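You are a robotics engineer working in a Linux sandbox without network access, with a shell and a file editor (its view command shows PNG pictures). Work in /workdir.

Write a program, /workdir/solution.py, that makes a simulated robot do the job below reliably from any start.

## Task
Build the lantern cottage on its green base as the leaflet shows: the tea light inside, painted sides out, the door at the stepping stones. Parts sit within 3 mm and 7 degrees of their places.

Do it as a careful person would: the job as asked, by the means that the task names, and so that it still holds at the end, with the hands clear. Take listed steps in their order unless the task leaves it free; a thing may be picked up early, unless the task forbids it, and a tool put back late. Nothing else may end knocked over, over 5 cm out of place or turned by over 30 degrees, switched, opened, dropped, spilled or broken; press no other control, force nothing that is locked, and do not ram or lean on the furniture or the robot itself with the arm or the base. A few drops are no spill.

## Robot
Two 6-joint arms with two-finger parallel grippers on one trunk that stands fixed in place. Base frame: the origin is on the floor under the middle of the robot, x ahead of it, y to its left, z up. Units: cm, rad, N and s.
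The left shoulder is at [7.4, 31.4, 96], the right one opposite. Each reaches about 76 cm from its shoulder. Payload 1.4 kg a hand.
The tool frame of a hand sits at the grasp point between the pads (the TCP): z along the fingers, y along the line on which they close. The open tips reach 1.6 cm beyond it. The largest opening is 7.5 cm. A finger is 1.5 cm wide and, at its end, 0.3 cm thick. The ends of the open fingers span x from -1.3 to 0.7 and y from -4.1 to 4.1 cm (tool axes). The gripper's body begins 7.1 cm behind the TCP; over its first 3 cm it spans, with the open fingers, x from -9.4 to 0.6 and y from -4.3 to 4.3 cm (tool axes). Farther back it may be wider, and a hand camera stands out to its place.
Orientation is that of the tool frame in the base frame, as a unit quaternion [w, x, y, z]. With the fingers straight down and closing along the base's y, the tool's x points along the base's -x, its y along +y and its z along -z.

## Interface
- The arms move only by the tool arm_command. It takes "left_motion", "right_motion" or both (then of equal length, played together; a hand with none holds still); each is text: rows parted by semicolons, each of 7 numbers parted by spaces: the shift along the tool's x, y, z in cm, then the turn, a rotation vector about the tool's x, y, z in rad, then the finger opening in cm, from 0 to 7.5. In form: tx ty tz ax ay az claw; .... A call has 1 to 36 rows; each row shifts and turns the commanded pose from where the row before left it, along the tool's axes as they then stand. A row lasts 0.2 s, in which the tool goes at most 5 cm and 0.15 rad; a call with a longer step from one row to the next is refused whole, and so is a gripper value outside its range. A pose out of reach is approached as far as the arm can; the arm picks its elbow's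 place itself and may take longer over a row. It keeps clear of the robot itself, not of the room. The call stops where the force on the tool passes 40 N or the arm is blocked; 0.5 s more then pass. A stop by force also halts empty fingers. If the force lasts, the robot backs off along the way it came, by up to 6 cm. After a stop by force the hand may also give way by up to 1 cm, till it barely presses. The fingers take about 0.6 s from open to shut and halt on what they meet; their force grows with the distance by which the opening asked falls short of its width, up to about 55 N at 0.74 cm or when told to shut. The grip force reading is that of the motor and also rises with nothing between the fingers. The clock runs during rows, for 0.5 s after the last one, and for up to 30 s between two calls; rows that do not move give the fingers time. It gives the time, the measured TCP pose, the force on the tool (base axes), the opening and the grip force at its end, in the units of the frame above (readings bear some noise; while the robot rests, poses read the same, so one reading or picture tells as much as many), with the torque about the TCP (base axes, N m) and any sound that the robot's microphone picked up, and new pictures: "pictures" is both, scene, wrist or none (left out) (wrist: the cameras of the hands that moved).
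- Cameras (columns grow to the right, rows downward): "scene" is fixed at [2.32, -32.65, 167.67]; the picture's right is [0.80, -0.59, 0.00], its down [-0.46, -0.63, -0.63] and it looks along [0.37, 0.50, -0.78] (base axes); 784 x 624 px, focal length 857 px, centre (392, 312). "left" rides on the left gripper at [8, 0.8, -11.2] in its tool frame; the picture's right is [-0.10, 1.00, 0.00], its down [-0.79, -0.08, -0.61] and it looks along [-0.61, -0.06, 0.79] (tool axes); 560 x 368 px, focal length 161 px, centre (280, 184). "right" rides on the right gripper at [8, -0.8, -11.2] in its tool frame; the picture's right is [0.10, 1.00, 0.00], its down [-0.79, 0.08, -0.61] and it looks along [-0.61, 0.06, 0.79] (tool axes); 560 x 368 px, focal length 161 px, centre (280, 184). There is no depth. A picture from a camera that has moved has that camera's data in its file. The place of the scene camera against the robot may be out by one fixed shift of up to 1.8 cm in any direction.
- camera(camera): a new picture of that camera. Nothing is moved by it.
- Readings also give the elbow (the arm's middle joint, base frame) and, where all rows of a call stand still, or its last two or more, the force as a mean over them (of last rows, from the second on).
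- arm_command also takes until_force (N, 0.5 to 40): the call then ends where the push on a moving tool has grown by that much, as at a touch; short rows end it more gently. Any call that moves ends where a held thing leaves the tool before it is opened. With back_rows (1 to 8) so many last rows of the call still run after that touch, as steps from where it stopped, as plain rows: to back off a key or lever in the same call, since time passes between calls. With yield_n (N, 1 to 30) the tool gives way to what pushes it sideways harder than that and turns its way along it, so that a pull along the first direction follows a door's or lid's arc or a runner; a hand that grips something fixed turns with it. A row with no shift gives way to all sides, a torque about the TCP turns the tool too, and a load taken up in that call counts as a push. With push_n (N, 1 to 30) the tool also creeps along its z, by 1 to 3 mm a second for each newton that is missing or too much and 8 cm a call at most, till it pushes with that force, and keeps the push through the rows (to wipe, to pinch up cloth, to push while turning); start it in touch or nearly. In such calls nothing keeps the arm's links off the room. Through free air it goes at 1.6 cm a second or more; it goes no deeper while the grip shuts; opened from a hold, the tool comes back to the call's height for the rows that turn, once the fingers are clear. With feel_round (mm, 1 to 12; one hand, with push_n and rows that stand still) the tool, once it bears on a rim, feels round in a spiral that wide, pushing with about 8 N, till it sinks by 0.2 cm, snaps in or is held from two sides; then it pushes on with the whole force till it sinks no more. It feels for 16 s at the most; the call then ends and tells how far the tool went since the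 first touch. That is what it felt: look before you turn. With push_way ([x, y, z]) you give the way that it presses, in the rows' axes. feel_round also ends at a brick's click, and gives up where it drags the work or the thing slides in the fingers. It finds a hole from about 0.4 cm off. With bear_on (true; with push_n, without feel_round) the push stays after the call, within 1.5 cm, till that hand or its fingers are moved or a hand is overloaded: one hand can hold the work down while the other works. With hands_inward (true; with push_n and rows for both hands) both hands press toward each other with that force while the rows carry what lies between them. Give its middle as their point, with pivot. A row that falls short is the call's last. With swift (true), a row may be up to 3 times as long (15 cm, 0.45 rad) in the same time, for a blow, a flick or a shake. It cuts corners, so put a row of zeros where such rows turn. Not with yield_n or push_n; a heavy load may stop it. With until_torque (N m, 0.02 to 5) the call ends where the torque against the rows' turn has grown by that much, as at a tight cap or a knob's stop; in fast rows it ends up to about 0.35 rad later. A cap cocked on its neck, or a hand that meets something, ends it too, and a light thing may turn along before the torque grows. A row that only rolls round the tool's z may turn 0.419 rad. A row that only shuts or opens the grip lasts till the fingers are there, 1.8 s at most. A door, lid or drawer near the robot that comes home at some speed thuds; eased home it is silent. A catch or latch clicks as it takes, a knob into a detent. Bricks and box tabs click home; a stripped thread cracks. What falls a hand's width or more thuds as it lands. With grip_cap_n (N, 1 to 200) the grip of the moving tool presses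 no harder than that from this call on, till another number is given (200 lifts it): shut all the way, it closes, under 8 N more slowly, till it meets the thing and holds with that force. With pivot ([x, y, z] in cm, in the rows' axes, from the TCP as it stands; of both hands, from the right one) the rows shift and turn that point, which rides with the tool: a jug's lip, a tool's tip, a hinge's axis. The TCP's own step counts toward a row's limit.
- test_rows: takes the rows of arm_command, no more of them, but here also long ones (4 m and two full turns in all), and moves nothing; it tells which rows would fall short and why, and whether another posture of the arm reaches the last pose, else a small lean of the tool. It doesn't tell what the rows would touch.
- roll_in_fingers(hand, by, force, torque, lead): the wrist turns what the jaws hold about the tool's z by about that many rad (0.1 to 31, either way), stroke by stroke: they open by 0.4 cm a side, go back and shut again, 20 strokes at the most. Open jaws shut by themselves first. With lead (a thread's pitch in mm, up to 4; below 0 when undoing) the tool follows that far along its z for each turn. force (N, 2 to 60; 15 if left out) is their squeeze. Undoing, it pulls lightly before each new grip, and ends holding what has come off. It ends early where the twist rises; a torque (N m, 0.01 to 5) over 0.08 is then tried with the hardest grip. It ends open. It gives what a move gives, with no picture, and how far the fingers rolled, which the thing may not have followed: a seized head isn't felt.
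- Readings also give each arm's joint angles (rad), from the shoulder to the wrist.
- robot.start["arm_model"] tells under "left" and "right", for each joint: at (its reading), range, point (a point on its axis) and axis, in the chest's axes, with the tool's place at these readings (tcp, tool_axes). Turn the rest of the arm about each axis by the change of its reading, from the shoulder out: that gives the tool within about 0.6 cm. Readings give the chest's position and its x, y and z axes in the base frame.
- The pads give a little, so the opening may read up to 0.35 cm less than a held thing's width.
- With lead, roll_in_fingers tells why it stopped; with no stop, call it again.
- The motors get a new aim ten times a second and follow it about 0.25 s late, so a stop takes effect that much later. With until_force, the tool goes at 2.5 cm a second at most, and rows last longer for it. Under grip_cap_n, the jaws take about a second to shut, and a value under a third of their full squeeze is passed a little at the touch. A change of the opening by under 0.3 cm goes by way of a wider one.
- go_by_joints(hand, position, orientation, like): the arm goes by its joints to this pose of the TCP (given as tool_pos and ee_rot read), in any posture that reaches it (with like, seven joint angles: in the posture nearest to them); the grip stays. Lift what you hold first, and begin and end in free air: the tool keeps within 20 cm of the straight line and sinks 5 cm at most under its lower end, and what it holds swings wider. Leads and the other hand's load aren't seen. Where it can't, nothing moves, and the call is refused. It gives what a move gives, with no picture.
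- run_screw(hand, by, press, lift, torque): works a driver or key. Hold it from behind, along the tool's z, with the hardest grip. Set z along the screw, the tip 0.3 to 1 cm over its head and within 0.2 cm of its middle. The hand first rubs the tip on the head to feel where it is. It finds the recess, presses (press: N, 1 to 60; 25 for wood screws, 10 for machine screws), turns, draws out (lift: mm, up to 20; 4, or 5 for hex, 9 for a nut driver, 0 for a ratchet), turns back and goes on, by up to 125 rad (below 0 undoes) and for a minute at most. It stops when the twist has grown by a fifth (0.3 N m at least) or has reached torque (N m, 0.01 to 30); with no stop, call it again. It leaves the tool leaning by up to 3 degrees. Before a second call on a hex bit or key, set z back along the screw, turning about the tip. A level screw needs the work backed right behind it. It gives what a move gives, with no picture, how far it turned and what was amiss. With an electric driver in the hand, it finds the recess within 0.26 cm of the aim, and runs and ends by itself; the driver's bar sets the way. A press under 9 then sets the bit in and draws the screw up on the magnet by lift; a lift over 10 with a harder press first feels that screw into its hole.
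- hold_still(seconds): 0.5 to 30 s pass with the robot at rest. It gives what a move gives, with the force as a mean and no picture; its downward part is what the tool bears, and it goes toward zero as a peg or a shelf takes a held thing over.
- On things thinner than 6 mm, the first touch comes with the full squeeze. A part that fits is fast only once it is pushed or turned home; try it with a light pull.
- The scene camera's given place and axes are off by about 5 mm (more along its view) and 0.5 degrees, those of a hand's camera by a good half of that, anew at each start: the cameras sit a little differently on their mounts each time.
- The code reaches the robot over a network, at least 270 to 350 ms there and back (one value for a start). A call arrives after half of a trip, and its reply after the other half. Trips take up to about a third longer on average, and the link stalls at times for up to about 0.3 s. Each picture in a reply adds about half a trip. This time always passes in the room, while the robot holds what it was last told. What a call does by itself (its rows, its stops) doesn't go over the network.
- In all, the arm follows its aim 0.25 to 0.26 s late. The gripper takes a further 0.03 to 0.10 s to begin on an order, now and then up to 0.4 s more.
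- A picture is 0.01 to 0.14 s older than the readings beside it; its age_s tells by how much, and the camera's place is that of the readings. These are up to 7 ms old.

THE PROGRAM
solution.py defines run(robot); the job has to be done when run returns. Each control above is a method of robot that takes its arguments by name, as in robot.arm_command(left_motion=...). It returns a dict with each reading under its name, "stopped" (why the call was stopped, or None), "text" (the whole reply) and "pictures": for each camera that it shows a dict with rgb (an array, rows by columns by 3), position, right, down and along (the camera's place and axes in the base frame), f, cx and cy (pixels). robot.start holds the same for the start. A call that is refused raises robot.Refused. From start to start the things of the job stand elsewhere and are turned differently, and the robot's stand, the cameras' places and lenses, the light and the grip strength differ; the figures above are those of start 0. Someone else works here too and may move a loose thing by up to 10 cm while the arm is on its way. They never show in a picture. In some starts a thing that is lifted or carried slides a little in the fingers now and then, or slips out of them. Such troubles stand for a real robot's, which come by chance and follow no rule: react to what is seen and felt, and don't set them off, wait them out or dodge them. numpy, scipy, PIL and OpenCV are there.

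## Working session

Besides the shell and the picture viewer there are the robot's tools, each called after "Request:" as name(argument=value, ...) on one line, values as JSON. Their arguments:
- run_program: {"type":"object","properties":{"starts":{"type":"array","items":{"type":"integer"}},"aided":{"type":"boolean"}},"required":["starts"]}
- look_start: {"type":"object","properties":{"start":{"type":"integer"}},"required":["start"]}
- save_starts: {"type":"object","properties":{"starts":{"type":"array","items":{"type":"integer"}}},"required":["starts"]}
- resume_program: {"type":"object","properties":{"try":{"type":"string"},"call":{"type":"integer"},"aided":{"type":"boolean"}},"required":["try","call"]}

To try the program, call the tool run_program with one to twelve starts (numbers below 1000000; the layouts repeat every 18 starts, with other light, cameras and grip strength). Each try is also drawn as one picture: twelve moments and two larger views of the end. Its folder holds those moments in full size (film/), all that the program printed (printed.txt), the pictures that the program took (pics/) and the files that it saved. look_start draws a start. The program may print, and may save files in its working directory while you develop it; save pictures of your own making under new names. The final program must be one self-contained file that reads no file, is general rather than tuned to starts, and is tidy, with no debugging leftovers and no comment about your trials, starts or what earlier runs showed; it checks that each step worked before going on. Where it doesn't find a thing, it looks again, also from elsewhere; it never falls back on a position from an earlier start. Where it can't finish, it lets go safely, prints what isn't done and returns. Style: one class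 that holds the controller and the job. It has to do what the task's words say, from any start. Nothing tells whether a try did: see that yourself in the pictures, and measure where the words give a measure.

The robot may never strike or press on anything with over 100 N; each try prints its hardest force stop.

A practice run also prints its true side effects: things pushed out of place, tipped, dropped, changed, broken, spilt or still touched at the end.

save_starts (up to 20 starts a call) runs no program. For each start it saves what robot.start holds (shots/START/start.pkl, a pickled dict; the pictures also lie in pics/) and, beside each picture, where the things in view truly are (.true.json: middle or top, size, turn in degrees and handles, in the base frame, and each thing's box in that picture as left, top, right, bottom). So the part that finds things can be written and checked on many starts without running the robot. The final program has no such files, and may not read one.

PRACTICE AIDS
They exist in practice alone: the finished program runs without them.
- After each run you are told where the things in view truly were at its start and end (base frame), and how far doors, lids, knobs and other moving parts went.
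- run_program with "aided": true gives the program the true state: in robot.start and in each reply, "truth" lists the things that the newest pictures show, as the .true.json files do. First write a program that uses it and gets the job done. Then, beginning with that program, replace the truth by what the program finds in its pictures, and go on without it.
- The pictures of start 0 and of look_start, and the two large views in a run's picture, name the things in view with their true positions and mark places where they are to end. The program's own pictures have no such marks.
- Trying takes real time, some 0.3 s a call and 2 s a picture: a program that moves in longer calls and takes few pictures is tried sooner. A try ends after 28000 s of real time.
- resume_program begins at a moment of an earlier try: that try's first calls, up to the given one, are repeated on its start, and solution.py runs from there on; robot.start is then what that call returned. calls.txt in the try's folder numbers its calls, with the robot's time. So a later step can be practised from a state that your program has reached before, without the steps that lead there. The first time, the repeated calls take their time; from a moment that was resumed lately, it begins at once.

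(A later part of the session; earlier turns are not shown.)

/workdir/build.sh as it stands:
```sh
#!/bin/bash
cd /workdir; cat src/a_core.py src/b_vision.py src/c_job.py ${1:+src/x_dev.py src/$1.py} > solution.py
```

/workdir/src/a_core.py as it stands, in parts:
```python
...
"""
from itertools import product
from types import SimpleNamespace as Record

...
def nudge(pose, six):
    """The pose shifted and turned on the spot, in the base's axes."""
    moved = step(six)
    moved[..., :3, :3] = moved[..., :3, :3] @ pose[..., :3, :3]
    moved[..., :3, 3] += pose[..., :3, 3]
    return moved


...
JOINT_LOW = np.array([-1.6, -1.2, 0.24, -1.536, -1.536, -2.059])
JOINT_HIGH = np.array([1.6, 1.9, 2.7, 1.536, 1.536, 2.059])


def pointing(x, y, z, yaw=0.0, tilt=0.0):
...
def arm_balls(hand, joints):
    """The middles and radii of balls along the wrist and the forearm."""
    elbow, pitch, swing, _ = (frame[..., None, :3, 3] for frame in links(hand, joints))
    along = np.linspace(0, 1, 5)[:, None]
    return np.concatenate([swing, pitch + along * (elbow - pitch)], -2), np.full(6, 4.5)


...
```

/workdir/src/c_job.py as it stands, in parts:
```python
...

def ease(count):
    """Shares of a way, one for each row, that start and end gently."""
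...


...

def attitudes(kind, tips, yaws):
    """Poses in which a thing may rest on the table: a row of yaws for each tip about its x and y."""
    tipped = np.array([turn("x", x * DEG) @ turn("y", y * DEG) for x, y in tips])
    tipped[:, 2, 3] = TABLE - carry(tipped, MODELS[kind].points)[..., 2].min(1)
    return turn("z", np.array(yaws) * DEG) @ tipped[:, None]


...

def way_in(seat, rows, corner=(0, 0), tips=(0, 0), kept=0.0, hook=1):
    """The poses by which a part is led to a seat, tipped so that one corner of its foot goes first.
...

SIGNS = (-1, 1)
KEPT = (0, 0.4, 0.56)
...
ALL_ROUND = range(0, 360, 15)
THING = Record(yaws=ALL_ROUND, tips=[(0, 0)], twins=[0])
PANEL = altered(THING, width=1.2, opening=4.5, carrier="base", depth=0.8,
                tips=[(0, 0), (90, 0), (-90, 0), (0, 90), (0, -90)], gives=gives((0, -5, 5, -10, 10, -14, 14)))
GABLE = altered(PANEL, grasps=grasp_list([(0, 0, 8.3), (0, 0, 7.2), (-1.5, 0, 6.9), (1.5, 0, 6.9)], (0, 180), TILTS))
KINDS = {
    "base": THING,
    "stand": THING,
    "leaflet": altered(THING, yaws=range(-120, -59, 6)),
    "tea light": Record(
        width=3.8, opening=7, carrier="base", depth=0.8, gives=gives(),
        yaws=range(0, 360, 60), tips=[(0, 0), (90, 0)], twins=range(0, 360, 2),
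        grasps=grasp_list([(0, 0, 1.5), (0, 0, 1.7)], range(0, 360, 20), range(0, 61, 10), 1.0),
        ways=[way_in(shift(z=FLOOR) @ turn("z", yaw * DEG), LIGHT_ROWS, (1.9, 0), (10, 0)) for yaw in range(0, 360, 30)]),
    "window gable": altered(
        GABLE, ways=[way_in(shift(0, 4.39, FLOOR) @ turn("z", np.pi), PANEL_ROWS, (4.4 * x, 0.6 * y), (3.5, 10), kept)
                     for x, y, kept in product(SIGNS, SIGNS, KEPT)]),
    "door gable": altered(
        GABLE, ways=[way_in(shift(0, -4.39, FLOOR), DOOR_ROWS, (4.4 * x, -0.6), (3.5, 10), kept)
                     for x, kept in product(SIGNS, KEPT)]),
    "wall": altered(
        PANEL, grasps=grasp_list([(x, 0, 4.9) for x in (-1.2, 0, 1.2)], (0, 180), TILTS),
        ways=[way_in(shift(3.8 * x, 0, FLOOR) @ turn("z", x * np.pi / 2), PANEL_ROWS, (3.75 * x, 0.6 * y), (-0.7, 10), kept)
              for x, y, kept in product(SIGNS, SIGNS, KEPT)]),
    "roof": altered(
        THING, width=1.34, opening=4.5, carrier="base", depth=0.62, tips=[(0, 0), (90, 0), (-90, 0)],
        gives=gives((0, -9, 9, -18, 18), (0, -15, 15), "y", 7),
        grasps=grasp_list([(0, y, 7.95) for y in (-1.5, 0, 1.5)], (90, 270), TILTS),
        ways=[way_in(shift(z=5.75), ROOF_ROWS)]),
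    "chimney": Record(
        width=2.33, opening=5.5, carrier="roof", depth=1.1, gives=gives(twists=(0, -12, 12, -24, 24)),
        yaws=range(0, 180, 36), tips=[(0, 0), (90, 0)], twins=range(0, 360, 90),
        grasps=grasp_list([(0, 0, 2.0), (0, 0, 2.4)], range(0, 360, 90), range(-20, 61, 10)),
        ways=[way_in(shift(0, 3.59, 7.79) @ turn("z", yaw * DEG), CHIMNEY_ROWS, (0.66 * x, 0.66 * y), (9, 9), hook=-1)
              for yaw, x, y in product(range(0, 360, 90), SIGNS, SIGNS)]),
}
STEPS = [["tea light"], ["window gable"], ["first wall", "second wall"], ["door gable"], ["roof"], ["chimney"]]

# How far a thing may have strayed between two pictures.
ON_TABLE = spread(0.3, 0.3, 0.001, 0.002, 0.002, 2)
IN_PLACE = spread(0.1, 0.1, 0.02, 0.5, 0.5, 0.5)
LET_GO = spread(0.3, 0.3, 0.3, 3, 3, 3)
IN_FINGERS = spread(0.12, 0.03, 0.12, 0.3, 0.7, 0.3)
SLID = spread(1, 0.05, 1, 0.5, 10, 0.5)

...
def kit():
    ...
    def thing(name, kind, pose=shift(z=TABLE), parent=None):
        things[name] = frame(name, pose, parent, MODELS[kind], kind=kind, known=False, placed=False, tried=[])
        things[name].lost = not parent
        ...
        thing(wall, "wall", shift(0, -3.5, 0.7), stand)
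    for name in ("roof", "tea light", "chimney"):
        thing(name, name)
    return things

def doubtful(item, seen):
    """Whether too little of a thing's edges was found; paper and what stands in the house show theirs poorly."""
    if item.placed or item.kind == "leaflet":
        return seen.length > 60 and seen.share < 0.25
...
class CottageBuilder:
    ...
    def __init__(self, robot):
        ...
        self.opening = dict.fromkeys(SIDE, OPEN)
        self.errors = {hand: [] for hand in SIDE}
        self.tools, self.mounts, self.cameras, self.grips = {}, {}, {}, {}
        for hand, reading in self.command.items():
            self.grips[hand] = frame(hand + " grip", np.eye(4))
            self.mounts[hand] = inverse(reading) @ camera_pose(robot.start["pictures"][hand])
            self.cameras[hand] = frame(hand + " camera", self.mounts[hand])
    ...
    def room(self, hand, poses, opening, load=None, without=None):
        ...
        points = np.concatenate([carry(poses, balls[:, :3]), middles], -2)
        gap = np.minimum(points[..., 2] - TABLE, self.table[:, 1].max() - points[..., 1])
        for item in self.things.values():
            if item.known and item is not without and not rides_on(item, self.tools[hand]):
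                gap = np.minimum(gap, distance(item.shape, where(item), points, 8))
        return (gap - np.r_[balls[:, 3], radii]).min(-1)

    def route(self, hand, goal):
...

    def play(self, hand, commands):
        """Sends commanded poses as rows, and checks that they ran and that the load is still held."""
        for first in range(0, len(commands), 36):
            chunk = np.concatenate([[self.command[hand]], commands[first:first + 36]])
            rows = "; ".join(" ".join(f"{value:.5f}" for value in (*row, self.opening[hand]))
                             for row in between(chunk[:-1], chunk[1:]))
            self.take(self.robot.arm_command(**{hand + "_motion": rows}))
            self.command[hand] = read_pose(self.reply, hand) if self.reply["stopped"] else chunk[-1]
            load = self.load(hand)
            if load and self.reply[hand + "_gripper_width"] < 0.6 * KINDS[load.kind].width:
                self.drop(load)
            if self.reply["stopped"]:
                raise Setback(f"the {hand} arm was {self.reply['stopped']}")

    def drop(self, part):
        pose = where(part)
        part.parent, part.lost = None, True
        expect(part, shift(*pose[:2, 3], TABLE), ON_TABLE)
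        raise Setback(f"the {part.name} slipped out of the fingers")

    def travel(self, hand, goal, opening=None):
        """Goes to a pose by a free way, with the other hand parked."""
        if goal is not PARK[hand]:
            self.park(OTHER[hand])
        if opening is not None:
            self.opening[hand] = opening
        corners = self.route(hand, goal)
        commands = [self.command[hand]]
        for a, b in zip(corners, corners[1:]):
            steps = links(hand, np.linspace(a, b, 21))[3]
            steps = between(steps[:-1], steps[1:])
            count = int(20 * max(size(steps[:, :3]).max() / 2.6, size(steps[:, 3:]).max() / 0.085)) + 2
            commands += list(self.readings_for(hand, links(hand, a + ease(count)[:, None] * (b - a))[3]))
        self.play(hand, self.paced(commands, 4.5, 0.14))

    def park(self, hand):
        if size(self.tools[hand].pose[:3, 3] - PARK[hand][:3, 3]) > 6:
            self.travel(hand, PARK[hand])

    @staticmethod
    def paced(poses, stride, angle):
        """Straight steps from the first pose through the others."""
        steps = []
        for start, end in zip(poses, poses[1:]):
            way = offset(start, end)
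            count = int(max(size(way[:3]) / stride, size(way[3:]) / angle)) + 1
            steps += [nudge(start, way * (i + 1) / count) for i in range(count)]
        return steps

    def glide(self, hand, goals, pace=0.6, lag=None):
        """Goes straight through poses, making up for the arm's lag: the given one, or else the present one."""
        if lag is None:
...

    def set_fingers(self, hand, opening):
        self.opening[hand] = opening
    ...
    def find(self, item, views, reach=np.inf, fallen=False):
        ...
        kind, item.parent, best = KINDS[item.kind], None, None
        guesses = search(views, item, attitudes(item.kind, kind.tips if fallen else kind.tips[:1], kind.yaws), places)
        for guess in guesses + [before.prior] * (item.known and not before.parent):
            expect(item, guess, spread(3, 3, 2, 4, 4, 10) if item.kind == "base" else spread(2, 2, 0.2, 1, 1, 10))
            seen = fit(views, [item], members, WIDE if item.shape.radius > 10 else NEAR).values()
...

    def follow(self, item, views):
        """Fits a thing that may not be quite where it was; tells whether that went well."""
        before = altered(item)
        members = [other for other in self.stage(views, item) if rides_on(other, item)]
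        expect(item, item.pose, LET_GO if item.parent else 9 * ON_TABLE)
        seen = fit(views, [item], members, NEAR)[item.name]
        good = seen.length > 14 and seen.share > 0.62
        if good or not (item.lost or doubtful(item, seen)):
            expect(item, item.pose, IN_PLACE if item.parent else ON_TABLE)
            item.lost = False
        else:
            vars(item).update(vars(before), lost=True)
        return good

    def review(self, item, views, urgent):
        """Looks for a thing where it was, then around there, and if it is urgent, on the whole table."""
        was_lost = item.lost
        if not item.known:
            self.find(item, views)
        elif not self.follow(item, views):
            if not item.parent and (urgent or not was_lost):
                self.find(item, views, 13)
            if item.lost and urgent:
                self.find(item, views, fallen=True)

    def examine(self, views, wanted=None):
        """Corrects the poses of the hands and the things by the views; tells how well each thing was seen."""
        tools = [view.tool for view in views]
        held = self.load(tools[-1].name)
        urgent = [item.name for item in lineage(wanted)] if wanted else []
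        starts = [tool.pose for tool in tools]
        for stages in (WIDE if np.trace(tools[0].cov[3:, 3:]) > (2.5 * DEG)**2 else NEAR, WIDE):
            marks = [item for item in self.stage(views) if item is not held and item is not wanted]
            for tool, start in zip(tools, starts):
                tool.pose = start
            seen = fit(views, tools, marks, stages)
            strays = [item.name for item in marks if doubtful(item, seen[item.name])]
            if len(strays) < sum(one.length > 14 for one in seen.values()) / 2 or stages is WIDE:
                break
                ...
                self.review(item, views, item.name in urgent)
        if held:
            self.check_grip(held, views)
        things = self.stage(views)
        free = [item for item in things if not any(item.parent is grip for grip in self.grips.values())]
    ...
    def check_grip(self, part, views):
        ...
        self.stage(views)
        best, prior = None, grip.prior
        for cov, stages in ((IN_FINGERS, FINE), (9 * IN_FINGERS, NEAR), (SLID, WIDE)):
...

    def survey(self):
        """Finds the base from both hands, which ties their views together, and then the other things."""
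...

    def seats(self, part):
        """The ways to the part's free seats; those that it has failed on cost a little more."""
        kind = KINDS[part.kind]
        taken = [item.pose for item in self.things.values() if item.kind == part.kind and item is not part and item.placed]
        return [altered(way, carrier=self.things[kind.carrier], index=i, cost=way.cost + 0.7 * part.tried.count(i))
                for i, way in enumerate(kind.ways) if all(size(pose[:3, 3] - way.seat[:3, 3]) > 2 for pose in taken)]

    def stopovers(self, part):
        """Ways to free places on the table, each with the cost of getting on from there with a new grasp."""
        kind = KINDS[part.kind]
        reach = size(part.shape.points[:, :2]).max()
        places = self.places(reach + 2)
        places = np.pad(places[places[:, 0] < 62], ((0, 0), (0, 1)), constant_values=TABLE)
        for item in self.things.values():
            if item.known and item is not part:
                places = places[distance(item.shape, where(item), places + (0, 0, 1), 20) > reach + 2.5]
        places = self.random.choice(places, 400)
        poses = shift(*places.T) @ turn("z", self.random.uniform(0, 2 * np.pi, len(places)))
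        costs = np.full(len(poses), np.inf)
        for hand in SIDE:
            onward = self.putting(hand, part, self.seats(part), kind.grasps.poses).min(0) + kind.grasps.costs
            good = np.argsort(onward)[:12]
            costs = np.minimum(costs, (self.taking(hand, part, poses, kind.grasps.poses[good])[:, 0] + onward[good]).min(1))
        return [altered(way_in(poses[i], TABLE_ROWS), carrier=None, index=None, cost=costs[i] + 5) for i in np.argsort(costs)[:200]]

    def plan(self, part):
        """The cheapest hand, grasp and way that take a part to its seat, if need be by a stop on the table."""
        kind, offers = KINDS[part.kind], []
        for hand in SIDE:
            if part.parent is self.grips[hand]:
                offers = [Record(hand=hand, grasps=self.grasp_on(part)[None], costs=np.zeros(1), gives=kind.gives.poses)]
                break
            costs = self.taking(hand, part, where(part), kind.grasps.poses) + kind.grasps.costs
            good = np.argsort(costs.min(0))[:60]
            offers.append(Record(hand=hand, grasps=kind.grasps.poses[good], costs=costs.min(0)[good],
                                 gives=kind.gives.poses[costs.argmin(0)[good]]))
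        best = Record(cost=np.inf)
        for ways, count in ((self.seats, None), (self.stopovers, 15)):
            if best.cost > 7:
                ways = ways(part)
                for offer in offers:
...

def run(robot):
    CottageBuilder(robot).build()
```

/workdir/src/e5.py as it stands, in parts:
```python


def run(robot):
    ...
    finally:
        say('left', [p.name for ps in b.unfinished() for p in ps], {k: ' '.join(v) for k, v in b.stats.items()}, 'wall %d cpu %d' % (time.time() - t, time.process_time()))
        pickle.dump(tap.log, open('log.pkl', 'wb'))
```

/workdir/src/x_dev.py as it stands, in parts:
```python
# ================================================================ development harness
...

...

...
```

```bash
cd /workdir && cp -r src tmp/src_run011 && python - <<'EOF'
import re
p='src/a_core.py'; s=open(p).read()
def rep(a,b,cnt=1):
    global s
    assert s.count(a)>=1,a
    s=s.replace(a,b) if cnt==0 else s.replace(a,b,cnt)
rep('''    moved = step(six)
    moved[..., :3, :3] = moved[..., :3, :3] @ pose[..., :3, :3]
    moved[..., :3, 3] += pose[..., :3, 3]
''','''    moved = step(six) @ pose
    moved[..., :3, 3] = pose[..., :3, 3] + six[..., :3]
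''')
rep('''JOINT_HIGH = np.array([1.6, 1.9, 2.7, 1.536, 1.536, 2.059])
''','''JOINT_HIGH = np.array([1.6, 1.9, 2.7, 1.536, 1.536, 2.059])
JOINT_FRICTION = np.array([0.17, 0.35, 0.3, 0.3, 0.25, 0.22]) * DEG  # how far a joint trails its command
''')
rep('''    """The middles and radii of balls along the wrist and the forearm."""
    elbow, pitch, swing, _ = (frame[..., None, :3, 3] for frame in links(hand, joints))
    along = np.linspace(0, 1, 5)[:, None]
    return np.concatenate([swing, pitch + along * (elbow - pitch)], -2), np.full(6, 4.5)
''','''    """The middles and radii of balls on the wrist, its motor and the forearm."""
    elbow, pitch, _, _ = links(hand, joints)
    wrist = carry(pitch, np.array([(0, 0, 0), (0, 0, -7.4), (5.8, 0, -6.8)]))
    forearm = carry(elbow, np.array([(0, 0, 0), (0, 0, 6), (0, 0, 12)]) * 0.0)
    along = np.linspace(0.25, 1, 4)[:, None]
    return np.concatenate([wrist, wrist[..., :1, :] + along * (elbow[..., None, :3, 3] - wrist[..., :1, :])], -2), np.r_[4.2, 4.2, 3.9, [4.5] * 4]
''')
rep('''    forearm = carry(elbow, np.array([(0, 0, 0), (0, 0, 6), (0, 0, 12)]) * 0.0)
    along = np.linspace(0.25, 1, 4)[:, None]
    return np.concatenate([wrist, wrist[..., :1, :] + along * (elbow[..., None, :3, 3] - wrist[..., :1, :])], -2), np.r_[4.2, 4.2, 3.9, [4.5] * 4]
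''','''    forearm = wrist[..., :1, :] + np.linspace(0.25, 1, 4)[:, None] * (elbow - pitch)[..., None, :3, 3]
    return np.concatenate([wrist, forearm], -2), np.r_[4.2, 4.2, 3.9, [4.5] * 4]
''')
rep('from itertools import product\n','from itertools import permutations, product\n')
open(p,'w').write(s)

p='src/c_job.py'; s=open(p).read()
# ---- ways
a=s.index('def way_in('); b=s.index('SIGNS = (-1, 1)')
s=s[:a]+'''def way_in(seat, rows, corner=(0, 0), tips=(0, 0, 0), kept=0.0):
    """The poses by which a part is led to a seat, tipped so that one corner of its foot goes first.

    A row holds the corner's offsets along x and y, away from the part's middle, and its height.
    The part hovers at the first row and is checked at the next two. The others sink the corner and
    press it against the sides that guide it. There the part is righted, but for a share of its
    lean that is kept.
    """
    out, press = np.sign(corner), np.array(rows[-1][:2])

    def pose(x, y, z, shares=(1, 1, 1)):
        tilt, lean, twist = np.multiply(tips, shares) * (out[0], -out[1], out.prod()) * DEG
        return seat @ shift(*out * (x, y), z) @ about((*corner, 0), turn("z", twist) @ turn("y", tilt) @ turn("x", lean))

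    hover, stage, start, *catch = (pose(*row) for row in rows)
    low = rows[-1][2]
    return Record(seat=seat, hover=hover, stage=stage, start=start, catch=np.array(catch), cost=(2.5 * kept)**2,
                  righting=np.array([pose(*0.9 * press, low - 0.05, (0, 1, 1)), pose(*0.6 * press, low - 0.25, (0, kept, 0))]),
                  end=pose(*0.1 * press, -0.3, (0, kept, 0)), corner=np.array([[*corner, 0.0]]), sides=out * np.sign(press))


GABLE_ROWS = [(-1.2, -1.2, 4), (-0.9, -0.9, 1.9), (-0.6, -0.6, 1.2), (-0.4, -0.4, 0.5), (0.55, 0.55, 0.35)]
WALL_ROWS = [(-1.6, -1.2, 4), (-1.2, -0.9, 1.9), (-0.7, -0.6, 1.2), (-0.5, -0.4, 0.5), (-0.25, 0.7, 0.45), (0.45, 0.7, 0.3)]
DOOR_ROWS = [(-0.7, 1.6, 4), (-0.7, 1.1, 2), (-0.6, 0.55, 1.4), (-0.5, -0.55, 1.1), (-0.4, -0.55, 0.4), (0.55, -0.45, 0.3)]
LIGHT_ROWS = [(-1.2, 0, 4), (-1.0, 0, 1.9), (-0.7, 0, 1.2), (-0.45, 0, 0.45), (0.55, 0, 0.3)]
CHIMNEY_ROWS = [(0.7, 0.7, 4), (0.6, 0.6, 2.2), (0.4, 0.4, 1.5), (0.25, 0.25, 0.85), (-0.35, -0.35, 0.65)]
ROOF_ROWS = [(0, 0, 4), (0, 0, 2), (0, 0, 1.1), (0, 0, 0.3)]
TABLE_ROWS = [(0, 0, 4), (0, 0, 1.5), (0, 0, 0.6), (0, 0, 0.3)]

'''+s[b:]
a=s.index('GABLE = altered(PANEL'); b=s.index('# How far a thing may have strayed')
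s=s[:a]+'''GABLE = altered(PANEL, grasps=grasp_list([(0, 0, 8.3), (0, 0, 7.2), (-1.5, 0, 6.9), (1.5, 0, 6.9)], (0, 180), TILTS))
WALL = altered(PANEL, grasps=grasp_list([(x, 0, 4.9) for x in (-1.2, 0, 1.2)], (0, 180), TILTS))
WALL_KINDS = [altered(WALL, ways=[way_in(shift(3.8 * x, 0, FLOOR) @ turn("z", x * np.pi / 2), WALL_ROWS,
                                         (3.75 * x, 0.6 * y), (-0.7, 10, 0), kept) for y, kept in product(SIGNS, KEPT)])
              for x in SIGNS]
KINDS = {
    "base": THING,
    "stand": THING,
    "leaflet": altered(THING, yaws=range(-120, -59, 6)),
    "tea light": Record(
        width=3.8, opening=7, carrier="base", depth=0.8, gives=gives(),
        yaws=range(0, 360, 60), tips=[(0, 0), (90, 0)], twins=range(0, 360, 2),
        grasps=grasp_list([(0, 0, 1.5), (0, 0, 1.7)], range(0, 360, 20), range(0, 61, 10), 1.0),
        ways=[way_in(shift(z=FLOOR) @ turn("z", yaw * DEG), LIGHT_ROWS, (1.9, 0), (10, 0, 0)) for yaw in range(0, 360, 30)]),
    "window gable": altered(
        GABLE, ways=[way_in(shift(0, 4.39, FLOOR) @ turn("z", np.pi), GABLE_ROWS, (4.4 * x, 0.6 * y), (3.5, 10, 1.5), kept)
                     for x, y, kept in product(SIGNS, SIGNS, KEPT)]),
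    "door gable": altered(
        GABLE, ways=[way_in(shift(0, -4.39, FLOOR), DOOR_ROWS, (4.4 * x, -0.6), (3.5, 10, 0), kept)
                     for x, kept in product(SIGNS, KEPT)]),
    "wall": WALL_KINDS[0],
    "roof": altered(
        THING, width=1.34, opening=4.5, carrier="base", depth=0.62, tips=[(0, 0), (90, 0), (-90, 0)],
        gives=gives((0, -9, 9, -18, 18), (0, -15, 15), "y", 7),
        grasps=grasp_list([(0, y, 7.95) for y in (-1.5, 0, 1.5)], (90, 270), TILTS),
        ways=[way_in(shift(z=5.75), ROOF_ROWS)]),
    "chimney": Record(
        width=2.33, opening=5.5, carrier="roof", depth=1.1, gives=gives(twists=(0, -12, 12, -24, 24)),
        yaws=range(0, 180, 36), tips=[(0, 0), (90, 0)], twins=range(0, 360, 90),
        grasps=grasp_list([(0, 0, 2.0), (0, 0, 2.4)], range(0, 360, 90), range(-20, 61, 10)),
        ways=[way_in(shift(0, 3.59, 7.79) @ turn("z", yaw * DEG), CHIMNEY_ROWS, (0.66 * x, 0.66 * y), (9, 9, 0))
              for yaw, x, y in product(range(0, 360, 90), SIGNS, SIGNS)]),
}
STEPS = [["tea light"], ["window gable"], ["first wall", "second wall"], ["door gable"], ["roof"], ["chimney"]]

'''+s[b:]
rep('IN_FINGERS = spread(0.12, 0.03, 0.12, 0.3, 0.7, 0.3)\n','IN_FINGERS = spread(0.04, 0.03, 0.04, 0.3, 0.4, 0.3)\nJUST_TAKEN = spread(0.12, 0.03, 0.15, 0.3, 0.7, 0.3)\n')
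rep('''MODELS[kind], kind=kind, known=False, placed=False, tried=[])''','''MODELS[kind], kind=KINDS[kind],
                             known=False, placed=False, aside=False, tried=[])''')
s=re.sub(r'KINDS\[(\w+(?:\[0\])?)\.kind\]',r'\1.kind',s)
rep('item.kind == "leaflet"','item.name == "leaflet"')
rep('attitudes(item.kind, ','attitudes(item.shape, ')
rep('def attitudes(kind, tips, yaws)','def attitudes(shape, tips, yaws)'); rep('MODELS[kind].points)','shape.points)')
rep('item.kind == "base"','item.name == "base"')
rep('''        self.errors = {hand: [] for hand in SIDE}
        self.tools, self.mounts, self.cameras, self.grips = {}, {}, {}, {}
''','''        self.errors = {hand: [] for hand in SIDE}
        self.sag, self.bare_sag = (dict.fromkeys(SIDE, np.zeros(6)) for _ in range(2))
        self.margin = dict.fromkeys(SIDE, 0.0)
        self.tools, self.mounts, self.cameras, self.grips, self.aims, self.future = {}, {}, {}, {}, {}, {}
''')
rep('''        gap = np.minimum(points[..., 2] - TABLE, self.table[:, 1].max() - points[..., 1])
        for item in self.things.values():
            if item.known and item is not without and not rides_on(item, self.tools[hand]):
                gap = np.minimum(gap, distance(item.shape, where(item), points, 8))
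        return (gap - np.r_[balls[:, 3], radii]).min(-1)
''','''        x, y, z = np.moveaxis(points, -1, 0)
        trunk, side_wall = np.maximum(x - 16, z - 104), self.table[:, 1].max() - y
        gap = np.minimum.reduce([z - TABLE, trunk, side_wall])
        for item in (*self.things.values(), *self.future.values()):
            if item.known and item is not without and not rides_on(item, self.tools[hand]):
                gap = np.minimum(gap, distance(item.shape, where(item), points, 8))
        return (gap - np.r_[balls[:, 3], radii + self.margin[hand]]).min(-1)
''')
# ---- moving
a=s.index('    def play(self'); b=s.index('    def set_fingers(')
s=s[:a]+'''    def play(self, hand, commands):
        """Sends commanded poses as rows, and checks that they ran and that the load is still held."""
        for first in range(0, len(commands), 36):
            rows, pose = [], self.command[hand]
            for command in commands[first:first + 36]:
                row = between(pose, command)
                row = np.r_[row[:3].round(2), row[3:].round(4)]
                rows.append(" ".join(f"{value:.4f}" for value in (*row, self.opening[hand])))
                pose = pose @ step(row)
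            try:
                self.take(self.robot.arm_command(**{hand + "_motion": "; ".join(rows)}))
            except self.robot.Refused as refusal:
                raise Setback(f"a move was refused: {refusal}") from None
            text, load = self.reply["text"], self.load(hand)
            short = self.reply["stopped"] or "out of reach" in text
            self.command[hand] = nudge(self.tools[hand].reading, self.sag[hand]) if short else pose
            if load and self.reply[hand + "_gripper_width"] < 0.6 * load.kind.width:
                self.drop(hand, load)
            if "leant on" in text and not self.leaning:
                self.margin[hand] += 1
            self.leaning, was_leaning = "leant on" in text, self.leaning
            if short or (self.leaning and not was_leaning):
                raise Setback(f"the {hand} arm didn't get through")

    def drop(self, hand, part):
        pose = where(part)
        part.parent, part.lost, self.sag[hand] = None, True, self.bare_sag[hand]
        expect(part, shift(*pose[:2, 3], TABLE), ON_TABLE)
        raise Setback(f"the {part.name} slipped out of the fingers")

    def drive(self, hand, readings, free=True):
        """Goes from the first read pose through the others, making up for the arm's sag and friction.

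        What the hand misses the last one by in free air tells more about its sag.
        """
        joints = solve(hand, nudge(readings, self.sag[hand]))[0]
        leads = JOINT_FRICTION * np.clip(np.diff(joints, axis=0) / (0.02 * DEG), -1, 1)
        self.aims[hand] = readings[-1]
        self.play(hand, paced([self.command[hand], *links(hand, joints[1:] + leads)[3]], 4.5, 0.14)[1:])
        if free:
            most = np.repeat([0.5, DEG], 3)
            self.sag[hand] = self.sag[hand] + 0.6 * np.clip(offset(self.tools[hand].reading, readings[-1]), -most, most)

    def travel(self, hand, goal, opening=None):
        """Goes to a pose by a free way, with the other hand parked."""
        if goal is not PARK[hand]:
            self.park(OTHER[hand])
        if opening is not None:
            self.opening[hand] = opening
        corners = self.route(hand, goal)
        readings = [self.tools[hand].reading]
        for a, b in zip(corners, corners[1:]):
            steps = links(hand, np.linspace(a, b, 21))[3]
            steps = between(steps[:-1], steps[1:])
            count = int(20 * max(size(steps[:, :3]).max() / 2.6, size(steps[:, 3:]).max() / 0.085)) + 2
            readings += list(self.readings_for(hand, links(hand, a + ease(count)[:, None] * (b - a))[3]))
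        self.drive(hand, np.array(readings))

    def park(self, hand):
        if size(self.tools[hand].pose[:3, 3] - PARK[hand][:3, 3]) > 6:
            self.travel(hand, PARK[hand])

    def glide(self, hand, goal, pace=0.7):
        """Goes straight to a pose through free air."""
        self.drive(hand, paced([self.tools[hand].reading, *self.readings_for(hand, goal[None])], pace, 0.08 * pace))

    def press(self, hand, goals):
        """Aims slowly through poses from the last aim, while what the hand holds may rub on things."""
        self.drive(hand, paced([self.aims[hand], *self.readings_for(hand, np.reshape(goals, (-1, 4, 4)))], 0.22, 0.02), False)

    def aim(self, hand, goal, tolerance):
        """Brings the hand to a pose that is worked out anew from each picture."""
        for _ in range(4):
            self.glide(hand, goal(), 0.3)
            self.look(hand, crowded=True)
            miss = size(offset(self.tools[hand].pose, goal()) * (1, 1, 0.5, 4, 4, 4))
            if miss < tolerance or miss > 1:
                break
        if miss > tolerance + 0.3:
            raise Setback(f"the {hand} hand doesn't get to its aim")

'''+s[b:]
rep('''def ease(count):''','''def paced(poses, stride, angle):
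    """The poses with straight steps between them."""
    steps = [poses[0]]
    for start, end in zip(poses, poses[1:]):
        way = offset(start, end)
        count = int(max(size(way[:3]) / stride, size(way[3:]) / angle)) + 1
        steps += [nudge(start, way * (i + 1) / count) for i in range(count)]
    return np.array(steps)


def ease(count):''')
rep('''        self.margin = dict.fromkeys(SIDE, 0.0)
''','''        self.margin, self.leaning = dict.fromkeys(SIDE, 0.0), False
''')
# ---- follow
a=s.index('    def follow(self'); b=s.index('    def review(')
s=s[:a]+'''    def follow(self, item, views):
        """Fits a thing that may not be quite where it was; tells whether that went well."""
        before = altered(item)
        members = [other for other in self.stage(views, item) if rides_on(other, item)]
        for stages in (NEAR, WIDE) if item.parent else (NEAR,):
            expect(item, before.pose, LET_GO if item.parent else 9 * ON_TABLE)
            seen = fit(views, [item], members, stages)[item.name]
            if seen.length > 14 and seen.share > 0.62:
                expect(item, item.pose, IN_PLACE if item.parent else ON_TABLE)
                item.lost = False
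                self.judge(item)
                return True
            if stages is NEAR:
                lost = item.lost or doubtful(item, seen)
        vars(item).update(vars(before), lost=lost, placed=before.placed and not lost)
        return False

    def seat_of(self, part):
        """The way whose seat the part's foot is down in, if any."""
        kind = part.kind
        if kind.carrier and not missing(part) and not missing(self.things[kind.carrier]):
            pose = inverse(where(self.things[kind.carrier])) @ where(part)
            way = min(kind.ways, key=lambda way: size(between(way.seat, pose)[3:]) + way.cost)
            foot = part.shape.points[part.shape.points[:, 2] < 0.1]
            moves = carry(inverse(way.seat) @ pose, foot) - foot
            if moves[:, 2].max() < 0.7 * kind.depth and size(moves[:, :2].mean(0)) < 0.45 and size(moves).max() < 1:
                return way
        return None

    def judge(self, part):
        """Notes whether a part stands upright in its seat."""
        way = self.seat_of(part)
        part.placed = bool(way) and where(part)[2, 2] > np.cos(5 * DEG)
        if part.placed:
            part.parent = self.things[part.kind.carrier]
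            expect(part, way.seat, IN_PLACE)

'''+s[b:]
rep('THING = Record(yaws=ALL_ROUND, tips=[(0, 0)], twins=[0])','THING = Record(yaws=ALL_ROUND, tips=[(0, 0)], twins=[0], carrier=None)')
rep('def examine(self, views, wanted=None):','def examine(self, views, wanted=None, crowded=False):')
rep('''            strays = [item.name for item in marks if doubtful(item, seen[item.name])]
''','''            strays = [item.name for item in marks if seen[item.name].length > 14 and seen[item.name].share < 0.42]
''')
rep('''        if held:
            self.check_grip(held, views)
''','''        if held and not crowded:
            self.check_grip(held, views)
''')
a=s.index('        best, prior = None, grip.prior'); b=s.index('    def survey(')
s=s[:a]+'''        best, prior, fresh = None, grip.prior, grip.cov[0, 0] > IN_FINGERS[0, 0] * 2
        for cov, stages in ((JUST_TAKEN if fresh else IN_FINGERS, FINE), (9 * JUST_TAKEN, NEAR), (SLID, WIDE)):
            expect(grip, prior, cov)
            seen = fit(views, [grip], [part], stages)[part.name]
            merit = seen.length * (seen.share - 0.4)
            if not best or merit > best.merit + 2 + 0.06 * seen.length:
                best = Record(merit=merit, pose=grip.pose, slid=fresh or bool(best))
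            if seen.share > 0.8:
                break
        expect(grip, step(between(np.eye(4), best.pose) * (1, 0, 1, 0, 1, 0)) if best.slid else prior, IN_FINGERS)
        grip.pose = best.pose

    def look(self, hand, wanted=None, crowded=False):
        """Takes and uses a picture; where it is crowded around a held part, that is taken not to have slid."""
        return self.examine([self.view(hand)], wanted, crowded)

'''+s[b:]
# ---- planning and the job
a=s.index('    def seats(self, part)'); b=s.index('def run(robot)')
s=s[:a]+'''    def seats(self, part):
        """The ways to the part's seat; those that it has failed on cost a little more."""
        carrier = self.future.get(part.kind.carrier, self.things[part.kind.carrier])
        return [altered(way, carrier=carrier, index=i, cost=way.cost + 0.7 * part.tried.count(i))
                for i, way in enumerate(part.kind.ways)]

    def outlook(self, part, poses):
        """What it will cost to bring a part from these poses to its seat, once the steps before it are done."""
        for name in ORDER[:ORDER.index(part.name)]:
            item = self.things[name]
            self.future[name] = altered(item, parent=self.things["base"], pose=item.kind.ways[0].seat, known=not item.placed)
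        grasps, costs = part.kind.grasps, np.full(len(poses), np.inf)
        for hand in SIDE:
            onward = self.putting(hand, part, self.seats(part), grasps.poses).min(0) + grasps.costs
            good = np.argsort(onward)[:max(12, 200 // len(poses))]
            costs = np.minimum(costs, (self.taking(hand, part, poses, grasps.poses[good])[:, 0] + onward[good]).min(1))
        self.future.clear()
        return costs

    def stopovers(self, part):
        """Ways to free places on the table, each with the cost of getting on from there with a new grasp."""
        reach = size(part.shape.points[:, :2]).max()
        places = self.places(reach + 2)
        places = np.pad(places[places[:, 0] < 62], ((0, 0), (0, 1)), constant_values=TABLE)
        for item in self.things.values():
            if item.known and item is not part:
                places = places[distance(item.shape, where(item), places + (0, 0, 1), 20) > reach + 2.5]
        poses = shift(*self.random.choice(places, 400).T) @ turn("z", self.random.uniform(0, 2 * np.pi, 400))
        costs = np.minimum(self.outlook(part, poses), 60)
        return [altered(way_in(poses[i], TABLE_ROWS), carrier=None, index=None, cost=costs[i] + 5) for i in np.argsort(costs)[:200]]

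    def plan(self, part):
        """The cheapest hand, grasp and way that take a part to its seat, if need be by a stop on the table."""
        kind, offers = part.kind, []
        for hand in SIDE:
            if part.parent is self.grips[hand]:
                offers = [Record(hand=hand, grasps=self.grasp_on(part)[None], costs=np.zeros(1), gives=kind.gives.poses)]
                break
            costs = self.taking(hand, part, where(part), kind.grasps.poses) + kind.grasps.costs
            good = np.argsort(costs.min(0))[:60]
            offers.append(Record(hand=hand, grasps=kind.grasps.poses[good], costs=costs.min(0)[good],
                                 gives=kind.gives.poses[costs.argmin(0)[good]]))
        best = Record(cost=np.inf)
        for ways, count in ((self.seats, None), (self.stopovers, 15))[part.aside:]:
            if best.cost > 7:
                ways = ways(part)
                for offer in offers:
                    costs = self.putting(offer.hand, part, ways, offer.grasps[:count]) + offer.costs[:count]
                    way, grasp = np.unravel_index(costs.argmin(), costs.shape)
                    if costs[way, grasp] < best.cost:
                        best = Record(cost=costs[way, grasp], hand=offer.hand, grasp=offer.grasps[grasp],
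                                      give=offer.gives[grasp], way=ways[way], part=part)
        return best

    def plan_walls(self, walls):
        """Shares the two seats out between the walls, and gives the plan for the one that is easier."""
        choices = []
        for kinds in permutations(WALL_KINDS):
            walls[0].kind, walls[1].kind = kinds
            choices.append((kinds, [self.plan(wall) for wall in walls]))
        (walls[0].kind, walls[1].kind), plans = min(choices, key=lambda choice: sum(plan.cost for plan in choice[1]))
        return min(plans, key=lambda plan: plan.cost)

    # ------------------------------------------------------------ taking and placing

    def pick(self, part, plan):
        """Takes a part; lifts it clear, unless it only leans in its seat and can be righted there."""
        hand, kind, planned, seat = plan.hand, part.kind, where(part), self.seat_of(part)

        def goal():
            if missing(part) or part.placed or size(offset(planned, where(part)) * (1, 1, 1, 8, 8, 8)) > 2:
                raise Setback(f"the {part.name} is not where it was")
            return where(part) @ plan.give @ plan.grasp

        self.travel(hand, self.standoff(hand, goal(), kind.opening), kind.opening)
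        self.look(hand, part)
        self.glide(hand, goal() @ shift(z=-0.8))
        self.look(hand)
        self.aim(hand, goal, 0.3)
        if abs(self.set_fingers(hand, 0) - kind.width) > 0.45:
            raise Setback(f"the fingers missed the {part.name}")
        in_fingers = between(self.tools[hand].pose, goal()) * (1, 0, 1, 0, 1, 0)
        part.parent, part.pose, part.failures = self.grips[hand], inverse(plan.grasp), 0
        expect(part.parent, step(in_fingers), JUST_TAKEN)
        self.bare_sag[hand] = self.sag[hand]
        if not (seat and self.settle(hand, part, altered(seat, carrier=self.things[kind.carrier]))):
            self.lift(hand)

    def lift(self, hand):
        self.glide(hand, shift(z=3.5) @ self.tools[hand].pose)
        self.look(hand)

    def tool_poses(self, part, way, poses):
        """Where the hand must be for its part to be at these poses of a way."""
        if way.carrier and missing(way.carrier):
            raise Setback(f"the {way.carrier.name} is not where it was")
        return (where(way.carrier) if way.carrier else np.eye(4)) @ poses @ self.grasp_on(part)

    def lead_in(self, hand, part, way):
        """Slides the part's low corner against the sides that guide it and rights it; tells whether it caught."""
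        self.press(hand, self.tool_poses(part, way, way.catch))
        for _ in range(4):
            self.look(hand, crowded=True)
            seat = where(way.carrier) @ way.seat
            miss = (carry(inverse(seat) @ where(part), way.corner) - way.corner)[0]
            beyond, below = way.sides * miss[:2], part.kind.depth - miss[2]
            short = np.where(way.sides, beyond, -np.abs(miss[:2])) < (-0.3 if below > 0.35 else -0.2)
            if beyond.max() > 0.45:
                return False
            if not short.any() and below > 0.1:
                self.press(hand, self.tool_poses(part, way, way.righting))
                return True
            push = np.r_[short * (0.2 * way.sides - miss[:2]), 0.08 if short.any() else -0.25]
            self.drive(hand, paced([self.aims[hand], shift(*seat[:3, :3] @ push) @ self.aims[hand]], 0.2, 1), False)
        return False

    def place(self, part, plan):
        """Leads the held part along its way and lets go if it went in; else lifts it again."""
        hand, way = plan.hand, plan.way
        part.failures += 1
        part.tried.append(way.index)
        self.travel(hand, self.tool_poses(part, way, way.hover))
        self.look(hand, way.carrier)
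        self.glide(hand, self.tool_poses(part, way, way.stage))
        self.look(hand)
        self.aim(hand, lambda: self.tool_poses(part, way, way.start), 0.13 if way.carrier and not way.sides.any() else 0.3)
        if (way.sides.any() and not self.lead_in(hand, part, way)) or not self.settle(hand, part, way):
            self.lift(hand)

    def settle(self, hand, part, way):
        """Presses the held part home; if it is down, opens the fingers, draws them off and looks at it."""
        self.press(hand, self.tool_poses(part, way, way.end))
        self.look(hand, crowded=True)
        if way.carrier and not self.seat_of(part):
            return False
        width, pose = part.kind.width, self.tools[hand].pose
        opening = next((width + more for more in (3, 2.2) if self.room(hand, pose, width + more) > 0.7), width + 1.5)
        self.sag[hand] = self.bare_sag[hand]
        part.parent, part.aside, part.placed = way.carrier, False, bool(way.carrier)
        expect(part, way.seat, IN_PLACE if way.carrier else ON_TABLE)
        self.set_fingers(hand, opening)
        self.glide(hand, self.standoff(hand, pose, opening))
        self.look(hand, part)
        return True

    # ------------------------------------------------------------ the job

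    def due(self):
        """The parts of the first step that isn't done."""
        steps = ([self.things[name] for name in names if not self.things[name].placed] for names in STEPS)
        return next((parts for parts in steps if parts), [])

    def advance(self, parts):
        """Does the next thing toward getting one of these parts into the house, or setting another aside."""
        held = self.load("left") or self.load("right")
        if held:
            held.aside |= held.failures > 2 or not any(part is held for part in parts)
        parts = [held] if held else [item for item in self.things.values() if item.aside] or parts
        for item in [self.things["base"], self.things[parts[0].kind.carrier]] + parts:
            if missing(item):
                return self.seek(item)
        plan = self.plan_walls(parts) if len(parts) == 2 else self.plan(parts[0])
        if plan.cost > 90:
            plan.part.aside = bool(held)
            raise Setback(f"the {plan.part.name} is out of reach")
        if held:
            self.place(held, plan)
        else:
            self.pick(plan.part, plan)

    def back_off(self):
        """Draws each hand clear of whatever it is near."""
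        for hand in SIDE:
            load = self.load(hand)
            if not load and self.opening[hand] == 0:
                self.set_fingers(hand, min(self.reply[hand + "_gripper_width"] + 2.5, OPEN))
            pose = self.tools[hand].pose
            if self.room(hand, pose, self.opening[hand], load) < 1.2:
                self.glide(hand, shift(z=3) @ pose if load else self.standoff(hand, pose, self.opening[hand]))
                self.look(hand)

    def attempt(self, action, *arguments):
        """Does something, and backs off if that goes wrong; tells whether it worked."""
        try:
            action(*arguments)
            return True
        except Setback as setback:
            print(f"Setback: {setback}.")
            if action != self.back_off:
                self.attempt(self.back_off)
            return False

    def build(self):
        if any(self.attempt(self.survey) for _ in range(2)):
            for item in self.things.values():
                if not item.known:
                    self.attempt(self.seek, item)
            chimney = self.things["chimney"]
            chimney.aside = chimney.known and bool(self.outlook(chimney, where(chimney)[None])[0] > 60)
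            setbacks = 0
            for _ in range(80):
                if self.due() and setbacks < 15:
                    setbacks += not self.attempt(self.advance, self.due())
        for _ in range(4):
            if self.load("left") or self.load("right"):
                self.attempt(self.advance, [])
        for hand in (*SIDE, *SIDE):
            self.attempt(self.park, hand)
        left = [name for name in ORDER if not self.things[name].placed]
        print("Not in place: " + ", ".join(left) + "." if left else "The cottage is built.")


'''+s[b:]
rep('''["roof"], ["chimney"]]
''','''["roof"], ["chimney"]]
ORDER = sum(STEPS, [])
''')
rep('''    for name in ("roof", "tea light", "chimney"):
        thing(name, name)
''','''    things["second wall"].kind = WALL_KINDS[1]
    for name in ("roof", "tea light", "chimney"):
        thing(name, name)
''')
rep('aside=False, tried=[])','aside=False, failures=0, tried=[])')
open(p,'w').write(s)

p='src/x_dev.py'; s=open(p).read()
a=s.index('class Dev(CottageBuilder)'); b=s.index('LOG = None')
s=s[:a]+'''def truth_of(tr, item):
    key = item.name.split()[-1] if 'wall' in item.name or 'stand' in item.name else item.name
    c = [t for t in tr or [] if key in t['name'] and 'foot_top_z' in t]
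    return min(c, key=lambda t: size(np.array(t['centre']) - where(item)[:3, 3])) if c else None


def mid(item):
    P = carry(where(item), item.shape.points); return (P.min(0) + P.max(0)) / 2


class Dev(CottageBuilder):
    n = 0; current = None; save = True; stats = {}; snaps = []; repeats = 1
    def examine(s, views, wanted=None, crowded=False):
        memo = {id(x): x for x in [*MODELS.values(), *KINDS.values(), *WALL_KINDS, s.reply] + [v.image for v in views]}
        if len(views) == 1:
            v = views[0]; st = {k: getattr(s, k) for k in ('things', 'tools', 'cameras', 'grips', 'errors', 'table', 'mounts', 'opening', 'margin', 'future')}
            s.snaps.append((s.n + 1, len(s.robot.log) - 1, copy.deepcopy((st, altered(v, image=None), wanted, crowded), memo)))
        t = time.process_time(); seen = super().examine(views, wanted, crowded)
        for v in views:
            s.n += 1
            if s.save: cv2.imwrite('look%03d.jpg' % s.n, draw(v))
        h = v.tool.name; ld = s.load(h); extra = ''
        if ld:
            extra = ' grip ' + six(between(np.eye(4), ld.parent.pose))
            T, B = truth_of(s.robot.truth, ld), truth_of(s.robot.truth, s.things['base'])
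            if T and B:
                e = mid(ld) - T['centre'] - (carry(where(s.things['base']), np.array([[1.99, -1.19, 0]]))[0] - (*B['centre'][:2], 74))
                P = carry(where(ld), ld.shape.points)[:, 2]
                extra += ' err [%.2f %.2f %.2f %.2f]' % (*e @ v.tool.pose[:3, :3], np.ptp(P) - np.ptp(T['foot_top_z']))
            if s.current and s.current[0] is ld:
                w = s.current[1].way; R = inverse((where(w.carrier) if w.carrier else np.eye(4)) @ w.seat) @ where(ld); c = (carry(R, w.corner) - w.corner)[0]
                c[:2] *= np.where(w.sides, w.sides, 1)
                extra += ' rel ' + six(np.r_[c, between(np.eye(4), R)[3:]])
        if h in s.aims: extra += ' lag ' + six(offset(v.tool.reading, s.aims[h]))
        print('  look', s.n, 'c%d' % (len(s.robot.log) - 1), 't%d' % s.reply['time_s'], 'surp', six(offset(v.tool.prior, v.tool.pose)) + extra,
              ', '.join('%s %d %.2f' % (k, x.length, x.share) for k, x in seen.items() if x.length > 10 and (x.share < .65 or (ld and k == ld.name) or len(views) > 1)),
              'LOST' * any(i.lost for i in s.things.values()), *[i.name for i in s.things.values() if i.lost], '%.1fs' % (time.process_time() - t))
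        return seen
    def check_grip(s, part, views):
        g = part.parent; old = g.prior; fresh = g.cov[0, 0] > IN_FINGERS[0, 0] * 2; super().check_grip(part, views); d = between(old, g.prior)
        if size(d) > 1e-6: print('   fresh' if fresh else '   SLID', six(d))
        if size(d) > 1e-6 and not fresh: s.stat(part, '~')
    def stat(s, part, what): s.stats.setdefault(''.join(w[0] for w in part.name.split()).upper(), []).append(what)
    def find(s, item, views, *a, **k):
        old = where(item); best = super().find(item, views, *a, **k)
        print('   find', item.name, a, k, 'none' if not best else 'merit %d at %s moved %s' % (best.merit, where(item)[:3, 3], six(offset(old, where(item)))))
        return best
    def follow(s, item, views):
        was = item.placed; ok = super().follow(item, views)
        if was != item.placed: print('   PLACED', item.name, item.placed, 'lost' * item.lost, six(between(item.kind.ways[0].seat, item.pose))); s.stat(item, '+' if item.placed else 'UNSEATED')
        return ok
    def plan(s, part):
        t = time.process_time(); p = super().plan(part)
        print(' plan', part.name, p.hand, '%.1f' % p.cost, 'way', p.way.index, 'give', between(np.eye(4), p.give)[3:] / DEG, 'grasp', p.grasp[:3, 3], p.grasp[:3, 2], '%.1fs' % (time.process_time() - t))
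        return p
    def tr(s, part):
        t = truth_of(s.robot.truth, part)
        if t: print('   TRUTH', (t['centre'], t.get('yaw'), t.get('tilt'), t.get('foot_top_z')))
    def pick(s, part, plan):
        print('PICK', part.name, plan.hand, 'c%d' % (len(s.robot.log) - 1)); s.current = None
        super().pick(part, plan); print('   width', s.reply[plan.hand + '_gripper_width'])
    def place(s, part, plan):
        print('PLACE', part.name, plan.hand, 'way', plan.way.index, 'c%d' % (len(s.robot.log) - 1)); s.current = part, plan
        super().place(part, plan)
        print('RESULT', part.name, 'held' if s.load(plan.hand) else ('seated' if part.placed else 'table' if not plan.way.carrier else 'NOT SEATED')); s.tr(part)
        if not plan.way.carrier: s.stat(part, 'T')
    def lead_in(s, hand, part, way):
        s.n0 = s.n; ok = super().lead_in(hand, part, way); print('   caught', ok, 'looks', s.n - s.n0)
        if not ok: s.stat(part, 'x')
        return ok
    def seat_of(s, part):
        ok = super().seat_of(part)
        if sys._getframe(1).f_code.co_name != 'settle': return ok
        print('   sunk', bool(ok)); s.tr(part); s.stat(part, 'ok' if ok else 'high'); part.oks = getattr(part, 'oks', 0) + bool(ok)
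        if ok: part.failures = 0
        return ok if part.oks >= s.repeats else None
    def back_off(s):
        s.stats.setdefault('!', []).append(LAST[0][9:]); super().back_off()


def dev_run(robot):
    global LOG
    LOG = open('dev.txt', 'w'); tap = Tap(robot); t = time.time(); b = Dev(tap)
    try:
        b.build()
    except Exception:
        print(traceback.format_exc()); say(traceback.format_exc()[-300:])
    finally:
        say(LAST[0], ' | '.join(k + ' ' + ' '.join(v) for k, v in b.stats.items())[:500], 'wall %d cpu %d' % (time.time() - t, time.process_time()))
        pickle.dump(tap.log, open('log.pkl', 'wb')); pickle.dump((b.snaps, MODELS), open('snaps.pkl', 'wb'))


'''+s[b:]
rep('import pickle, time, os, traceback','import pickle, time, os, traceback, copy, sys')
rep("'thud' in line or 'reach' in line","'thud' in line or 'reach' in line or 'leant' in line")
open(p,'w').write(s)
open('src/e5.py','w').write('\nrun = dev_run\n'); open('src/e6.py','w').write('\nrun = dev_run\nDev.repeats = 2\n')
EOF
grep -n "KINDS\[" src/c_job.py; sed -i "s/for k in ('surp','grip','rel','lag')/for k in ('surp','grip','err','rel','lag')/" tmp/v.py
python - <<'EOF'
p='/workdir/tmp/p3.py'; s=open(p).read()
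a=s.index('    def glide('); b=s.index('    def plan(')
s=s[:a]+'''    def look(s,hand,wanted=None,crowded=False): pass
    def lead_in(s,hand,part,way):
        s.press(hand,s.tool_poses(part,way,np.r_[way.catch,way.righting])); return True
    def pick(s,part,plan): s.want=part.kind.width; print('  ',part.name,plan.hand,'%.1f'%plan.cost,'way',plan.way.index); super().pick(part,plan)
'''+s[s.index('    def survey('):]
s=s.replace("it.kind=='stand'","'stand' in n").replace("[p.name for ps in b.unfinished() for p in ps]","''").replace("class Sim(","JOINT_FRICTION*=0\nclass Sim(")
open(p,'w').write(s)
EOF
(python tmp/p3.py 0 1 2 3 4 5 6 7 8 > tmp/o1.txt 2>&1 & python tmp/p3.py 9 10 11 12 13 14 15 16 17 > tmp/o2.txt 2>&1; wait); bash tmp/fmt.sh
```

```text
116:    "wall": WALL_KINDS[0],
150:        things[name] = frame(name, pose, parent, MODELS[kind], kind=KINDS[kind],
163:    things["second wall"].kind = WALL_KINDS[1]

layout 0: | chimney R 14.8 TABLE | TL L 2.6 | WG R 1.5 | W2 L 0.0 | W1 L 1.0 | DG L 1.3 | roof L 5.0 TABLE | roof L 0.0 | chimney L 0.4 | The cottage is built. | L  rows 1037
layout 1: | TL L 4.3 | WG R 12.5 TABLE | WG R 3.5 | W2 L 0.5 | W1 R 5.8 TABLE | W1 L 0.6 | DG L 2.8 | roof L 0.5 | chimney L 2.1 | The cottage is built. | L  rows 1050
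layout 2: | TL L 2.4 | WG L 2.5 | W1 L 0.6 | W2 L 1.0 | DG L 0.6 | roof L 0.7 | chimney R 1.4 | The cottage is built. | L  rows 816
layout 3: | TL R 3.6 | WG R 6.2 | W2 L 1.4 | W1 R 9.0 TABLE | W1 L 4.0 | DG R 4.3 | roof L 6.3 TABLE | roof L 1.3 | chimney R 1.0 | The cottage is built. | L  rows 1064
layout 4: | chimney R 6.7 TABLE | TL R 8.2 TABLE | TL L 3.2 | WG R 8.9 TABLE | WG L 3.8 | W2 L 0.5 | W1 R 5.1 | DG L 0.9 | roof L 11.2 TABLE | roof L 0.3 | chimney L 0.7 | The cottage is built. | L  rows 1276
layout 5: | TL L 3.6 | WG R 1.2 | W2 L 0.0 | W1 L 5.8 | DG L 3.3 | roof L 5.0 TABLE | roof L 0.0 | chimney R 1.5 | The cottage is built. | L  rows 965
layout 6: | chimney R 6.8 TABLE | TL L 3.1 | WG R 6.7 | W2 L 0.3 | W1 R 10.3 TABLE | W1 R 5.3 | DG L 1.2 | roof L 4.8 | chimney L 0.9 | The cottage is built. | L  rows 1129
layout 7: | TL L 3.1 | WG R 0.3 | W2 L 1.2 | W1 R 3.6 | DG L 7.4 TABLE | DG L 2.3 | roof L 0.2 | chimney R 0.6 | The cottage is built. | L  rows 980
layout 8: | chimney L 7.8 TABLE | TL L 2.4 | WG L 2.5 | W2 L 0.8 | W1 L 2.6 | DG L 2.8 | roof L 0.2 | chimney L 0.7 | The cottage is built. | L  rows 913
layout 9: | TL R 4.3 | WG R 9.6 TABLE | WG L 3.3 | W2 L 0.6 | W1 R 1.1 | DG L 2.1 | roof L 1.8 | chimney L 1.7 | The cottage is built. | L  rows 906
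layout 10: | TL R 2.4 | WG R 0.6 | W1 R 0.1 | W2 L 0.4 | DG L 6.2 TABLE | DG L 0.7 | roof L 5.2 TABLE | roof L 0.2 | chimney R 1.4 | The cottage is built. | L  rows 1059
layout 11: | TL L 2.4 | WG L 6.7 | W1 L 0.5 | W2 L 0.5 | DG L 0.2 | roof L 0.0 | chimney L 0.5 | The cottage is built. | L  rows 721
layout 12: | TL L 3.1 | WG L 2.3 | W2 L 0.7 | W1 L 1.0 | DG L 0.7 | roof L 0.0 | chimney L 0.5 | The cottage is built. | L  rows 847
layout 13: | TL L 3.9 | WG R 10.8 TABLE | WG L 3.1 | W2 L 0.5 | W1 L 4.1 | DG L 1.0 | roof L 0.2 | chimney L 0.7 | The cottage is built. | L  rows 910
layout 14: | TL R 4.6 | WG R 6.0 TABLE | WG R 0.5 | W2 L 2.1 | W1 R 2.9 | DG L 0.0 | roof L 0.7 | chimney L 0.9 | The cottage is built. | L  rows 938
layout 15: | TL R 2.4 | WG R 0.7 | W1 R 0.0 | W2 L 3.8 | DG L 8.8 TABLE | DG L 1.7 | roof R 2.3 | chimney R 0.4 | The cottage is built. | L  rows 877
layout 16: | TL L 2.4 | WG R 6.5 | W1 R 0.5 | W2 L 1.6 | DG L 0.6 | roof L 1.3 | chimney L 0.9 | The cottage is built. | L  rows 799
layout 17: | TL L 2.4 | WG R 2.3 | W2 L 0.6 | W1 L 4.1 | DG L 3.8 | roof L 2.0 | chimney L 0.7 | The cottage is built. | L  rows 824
```

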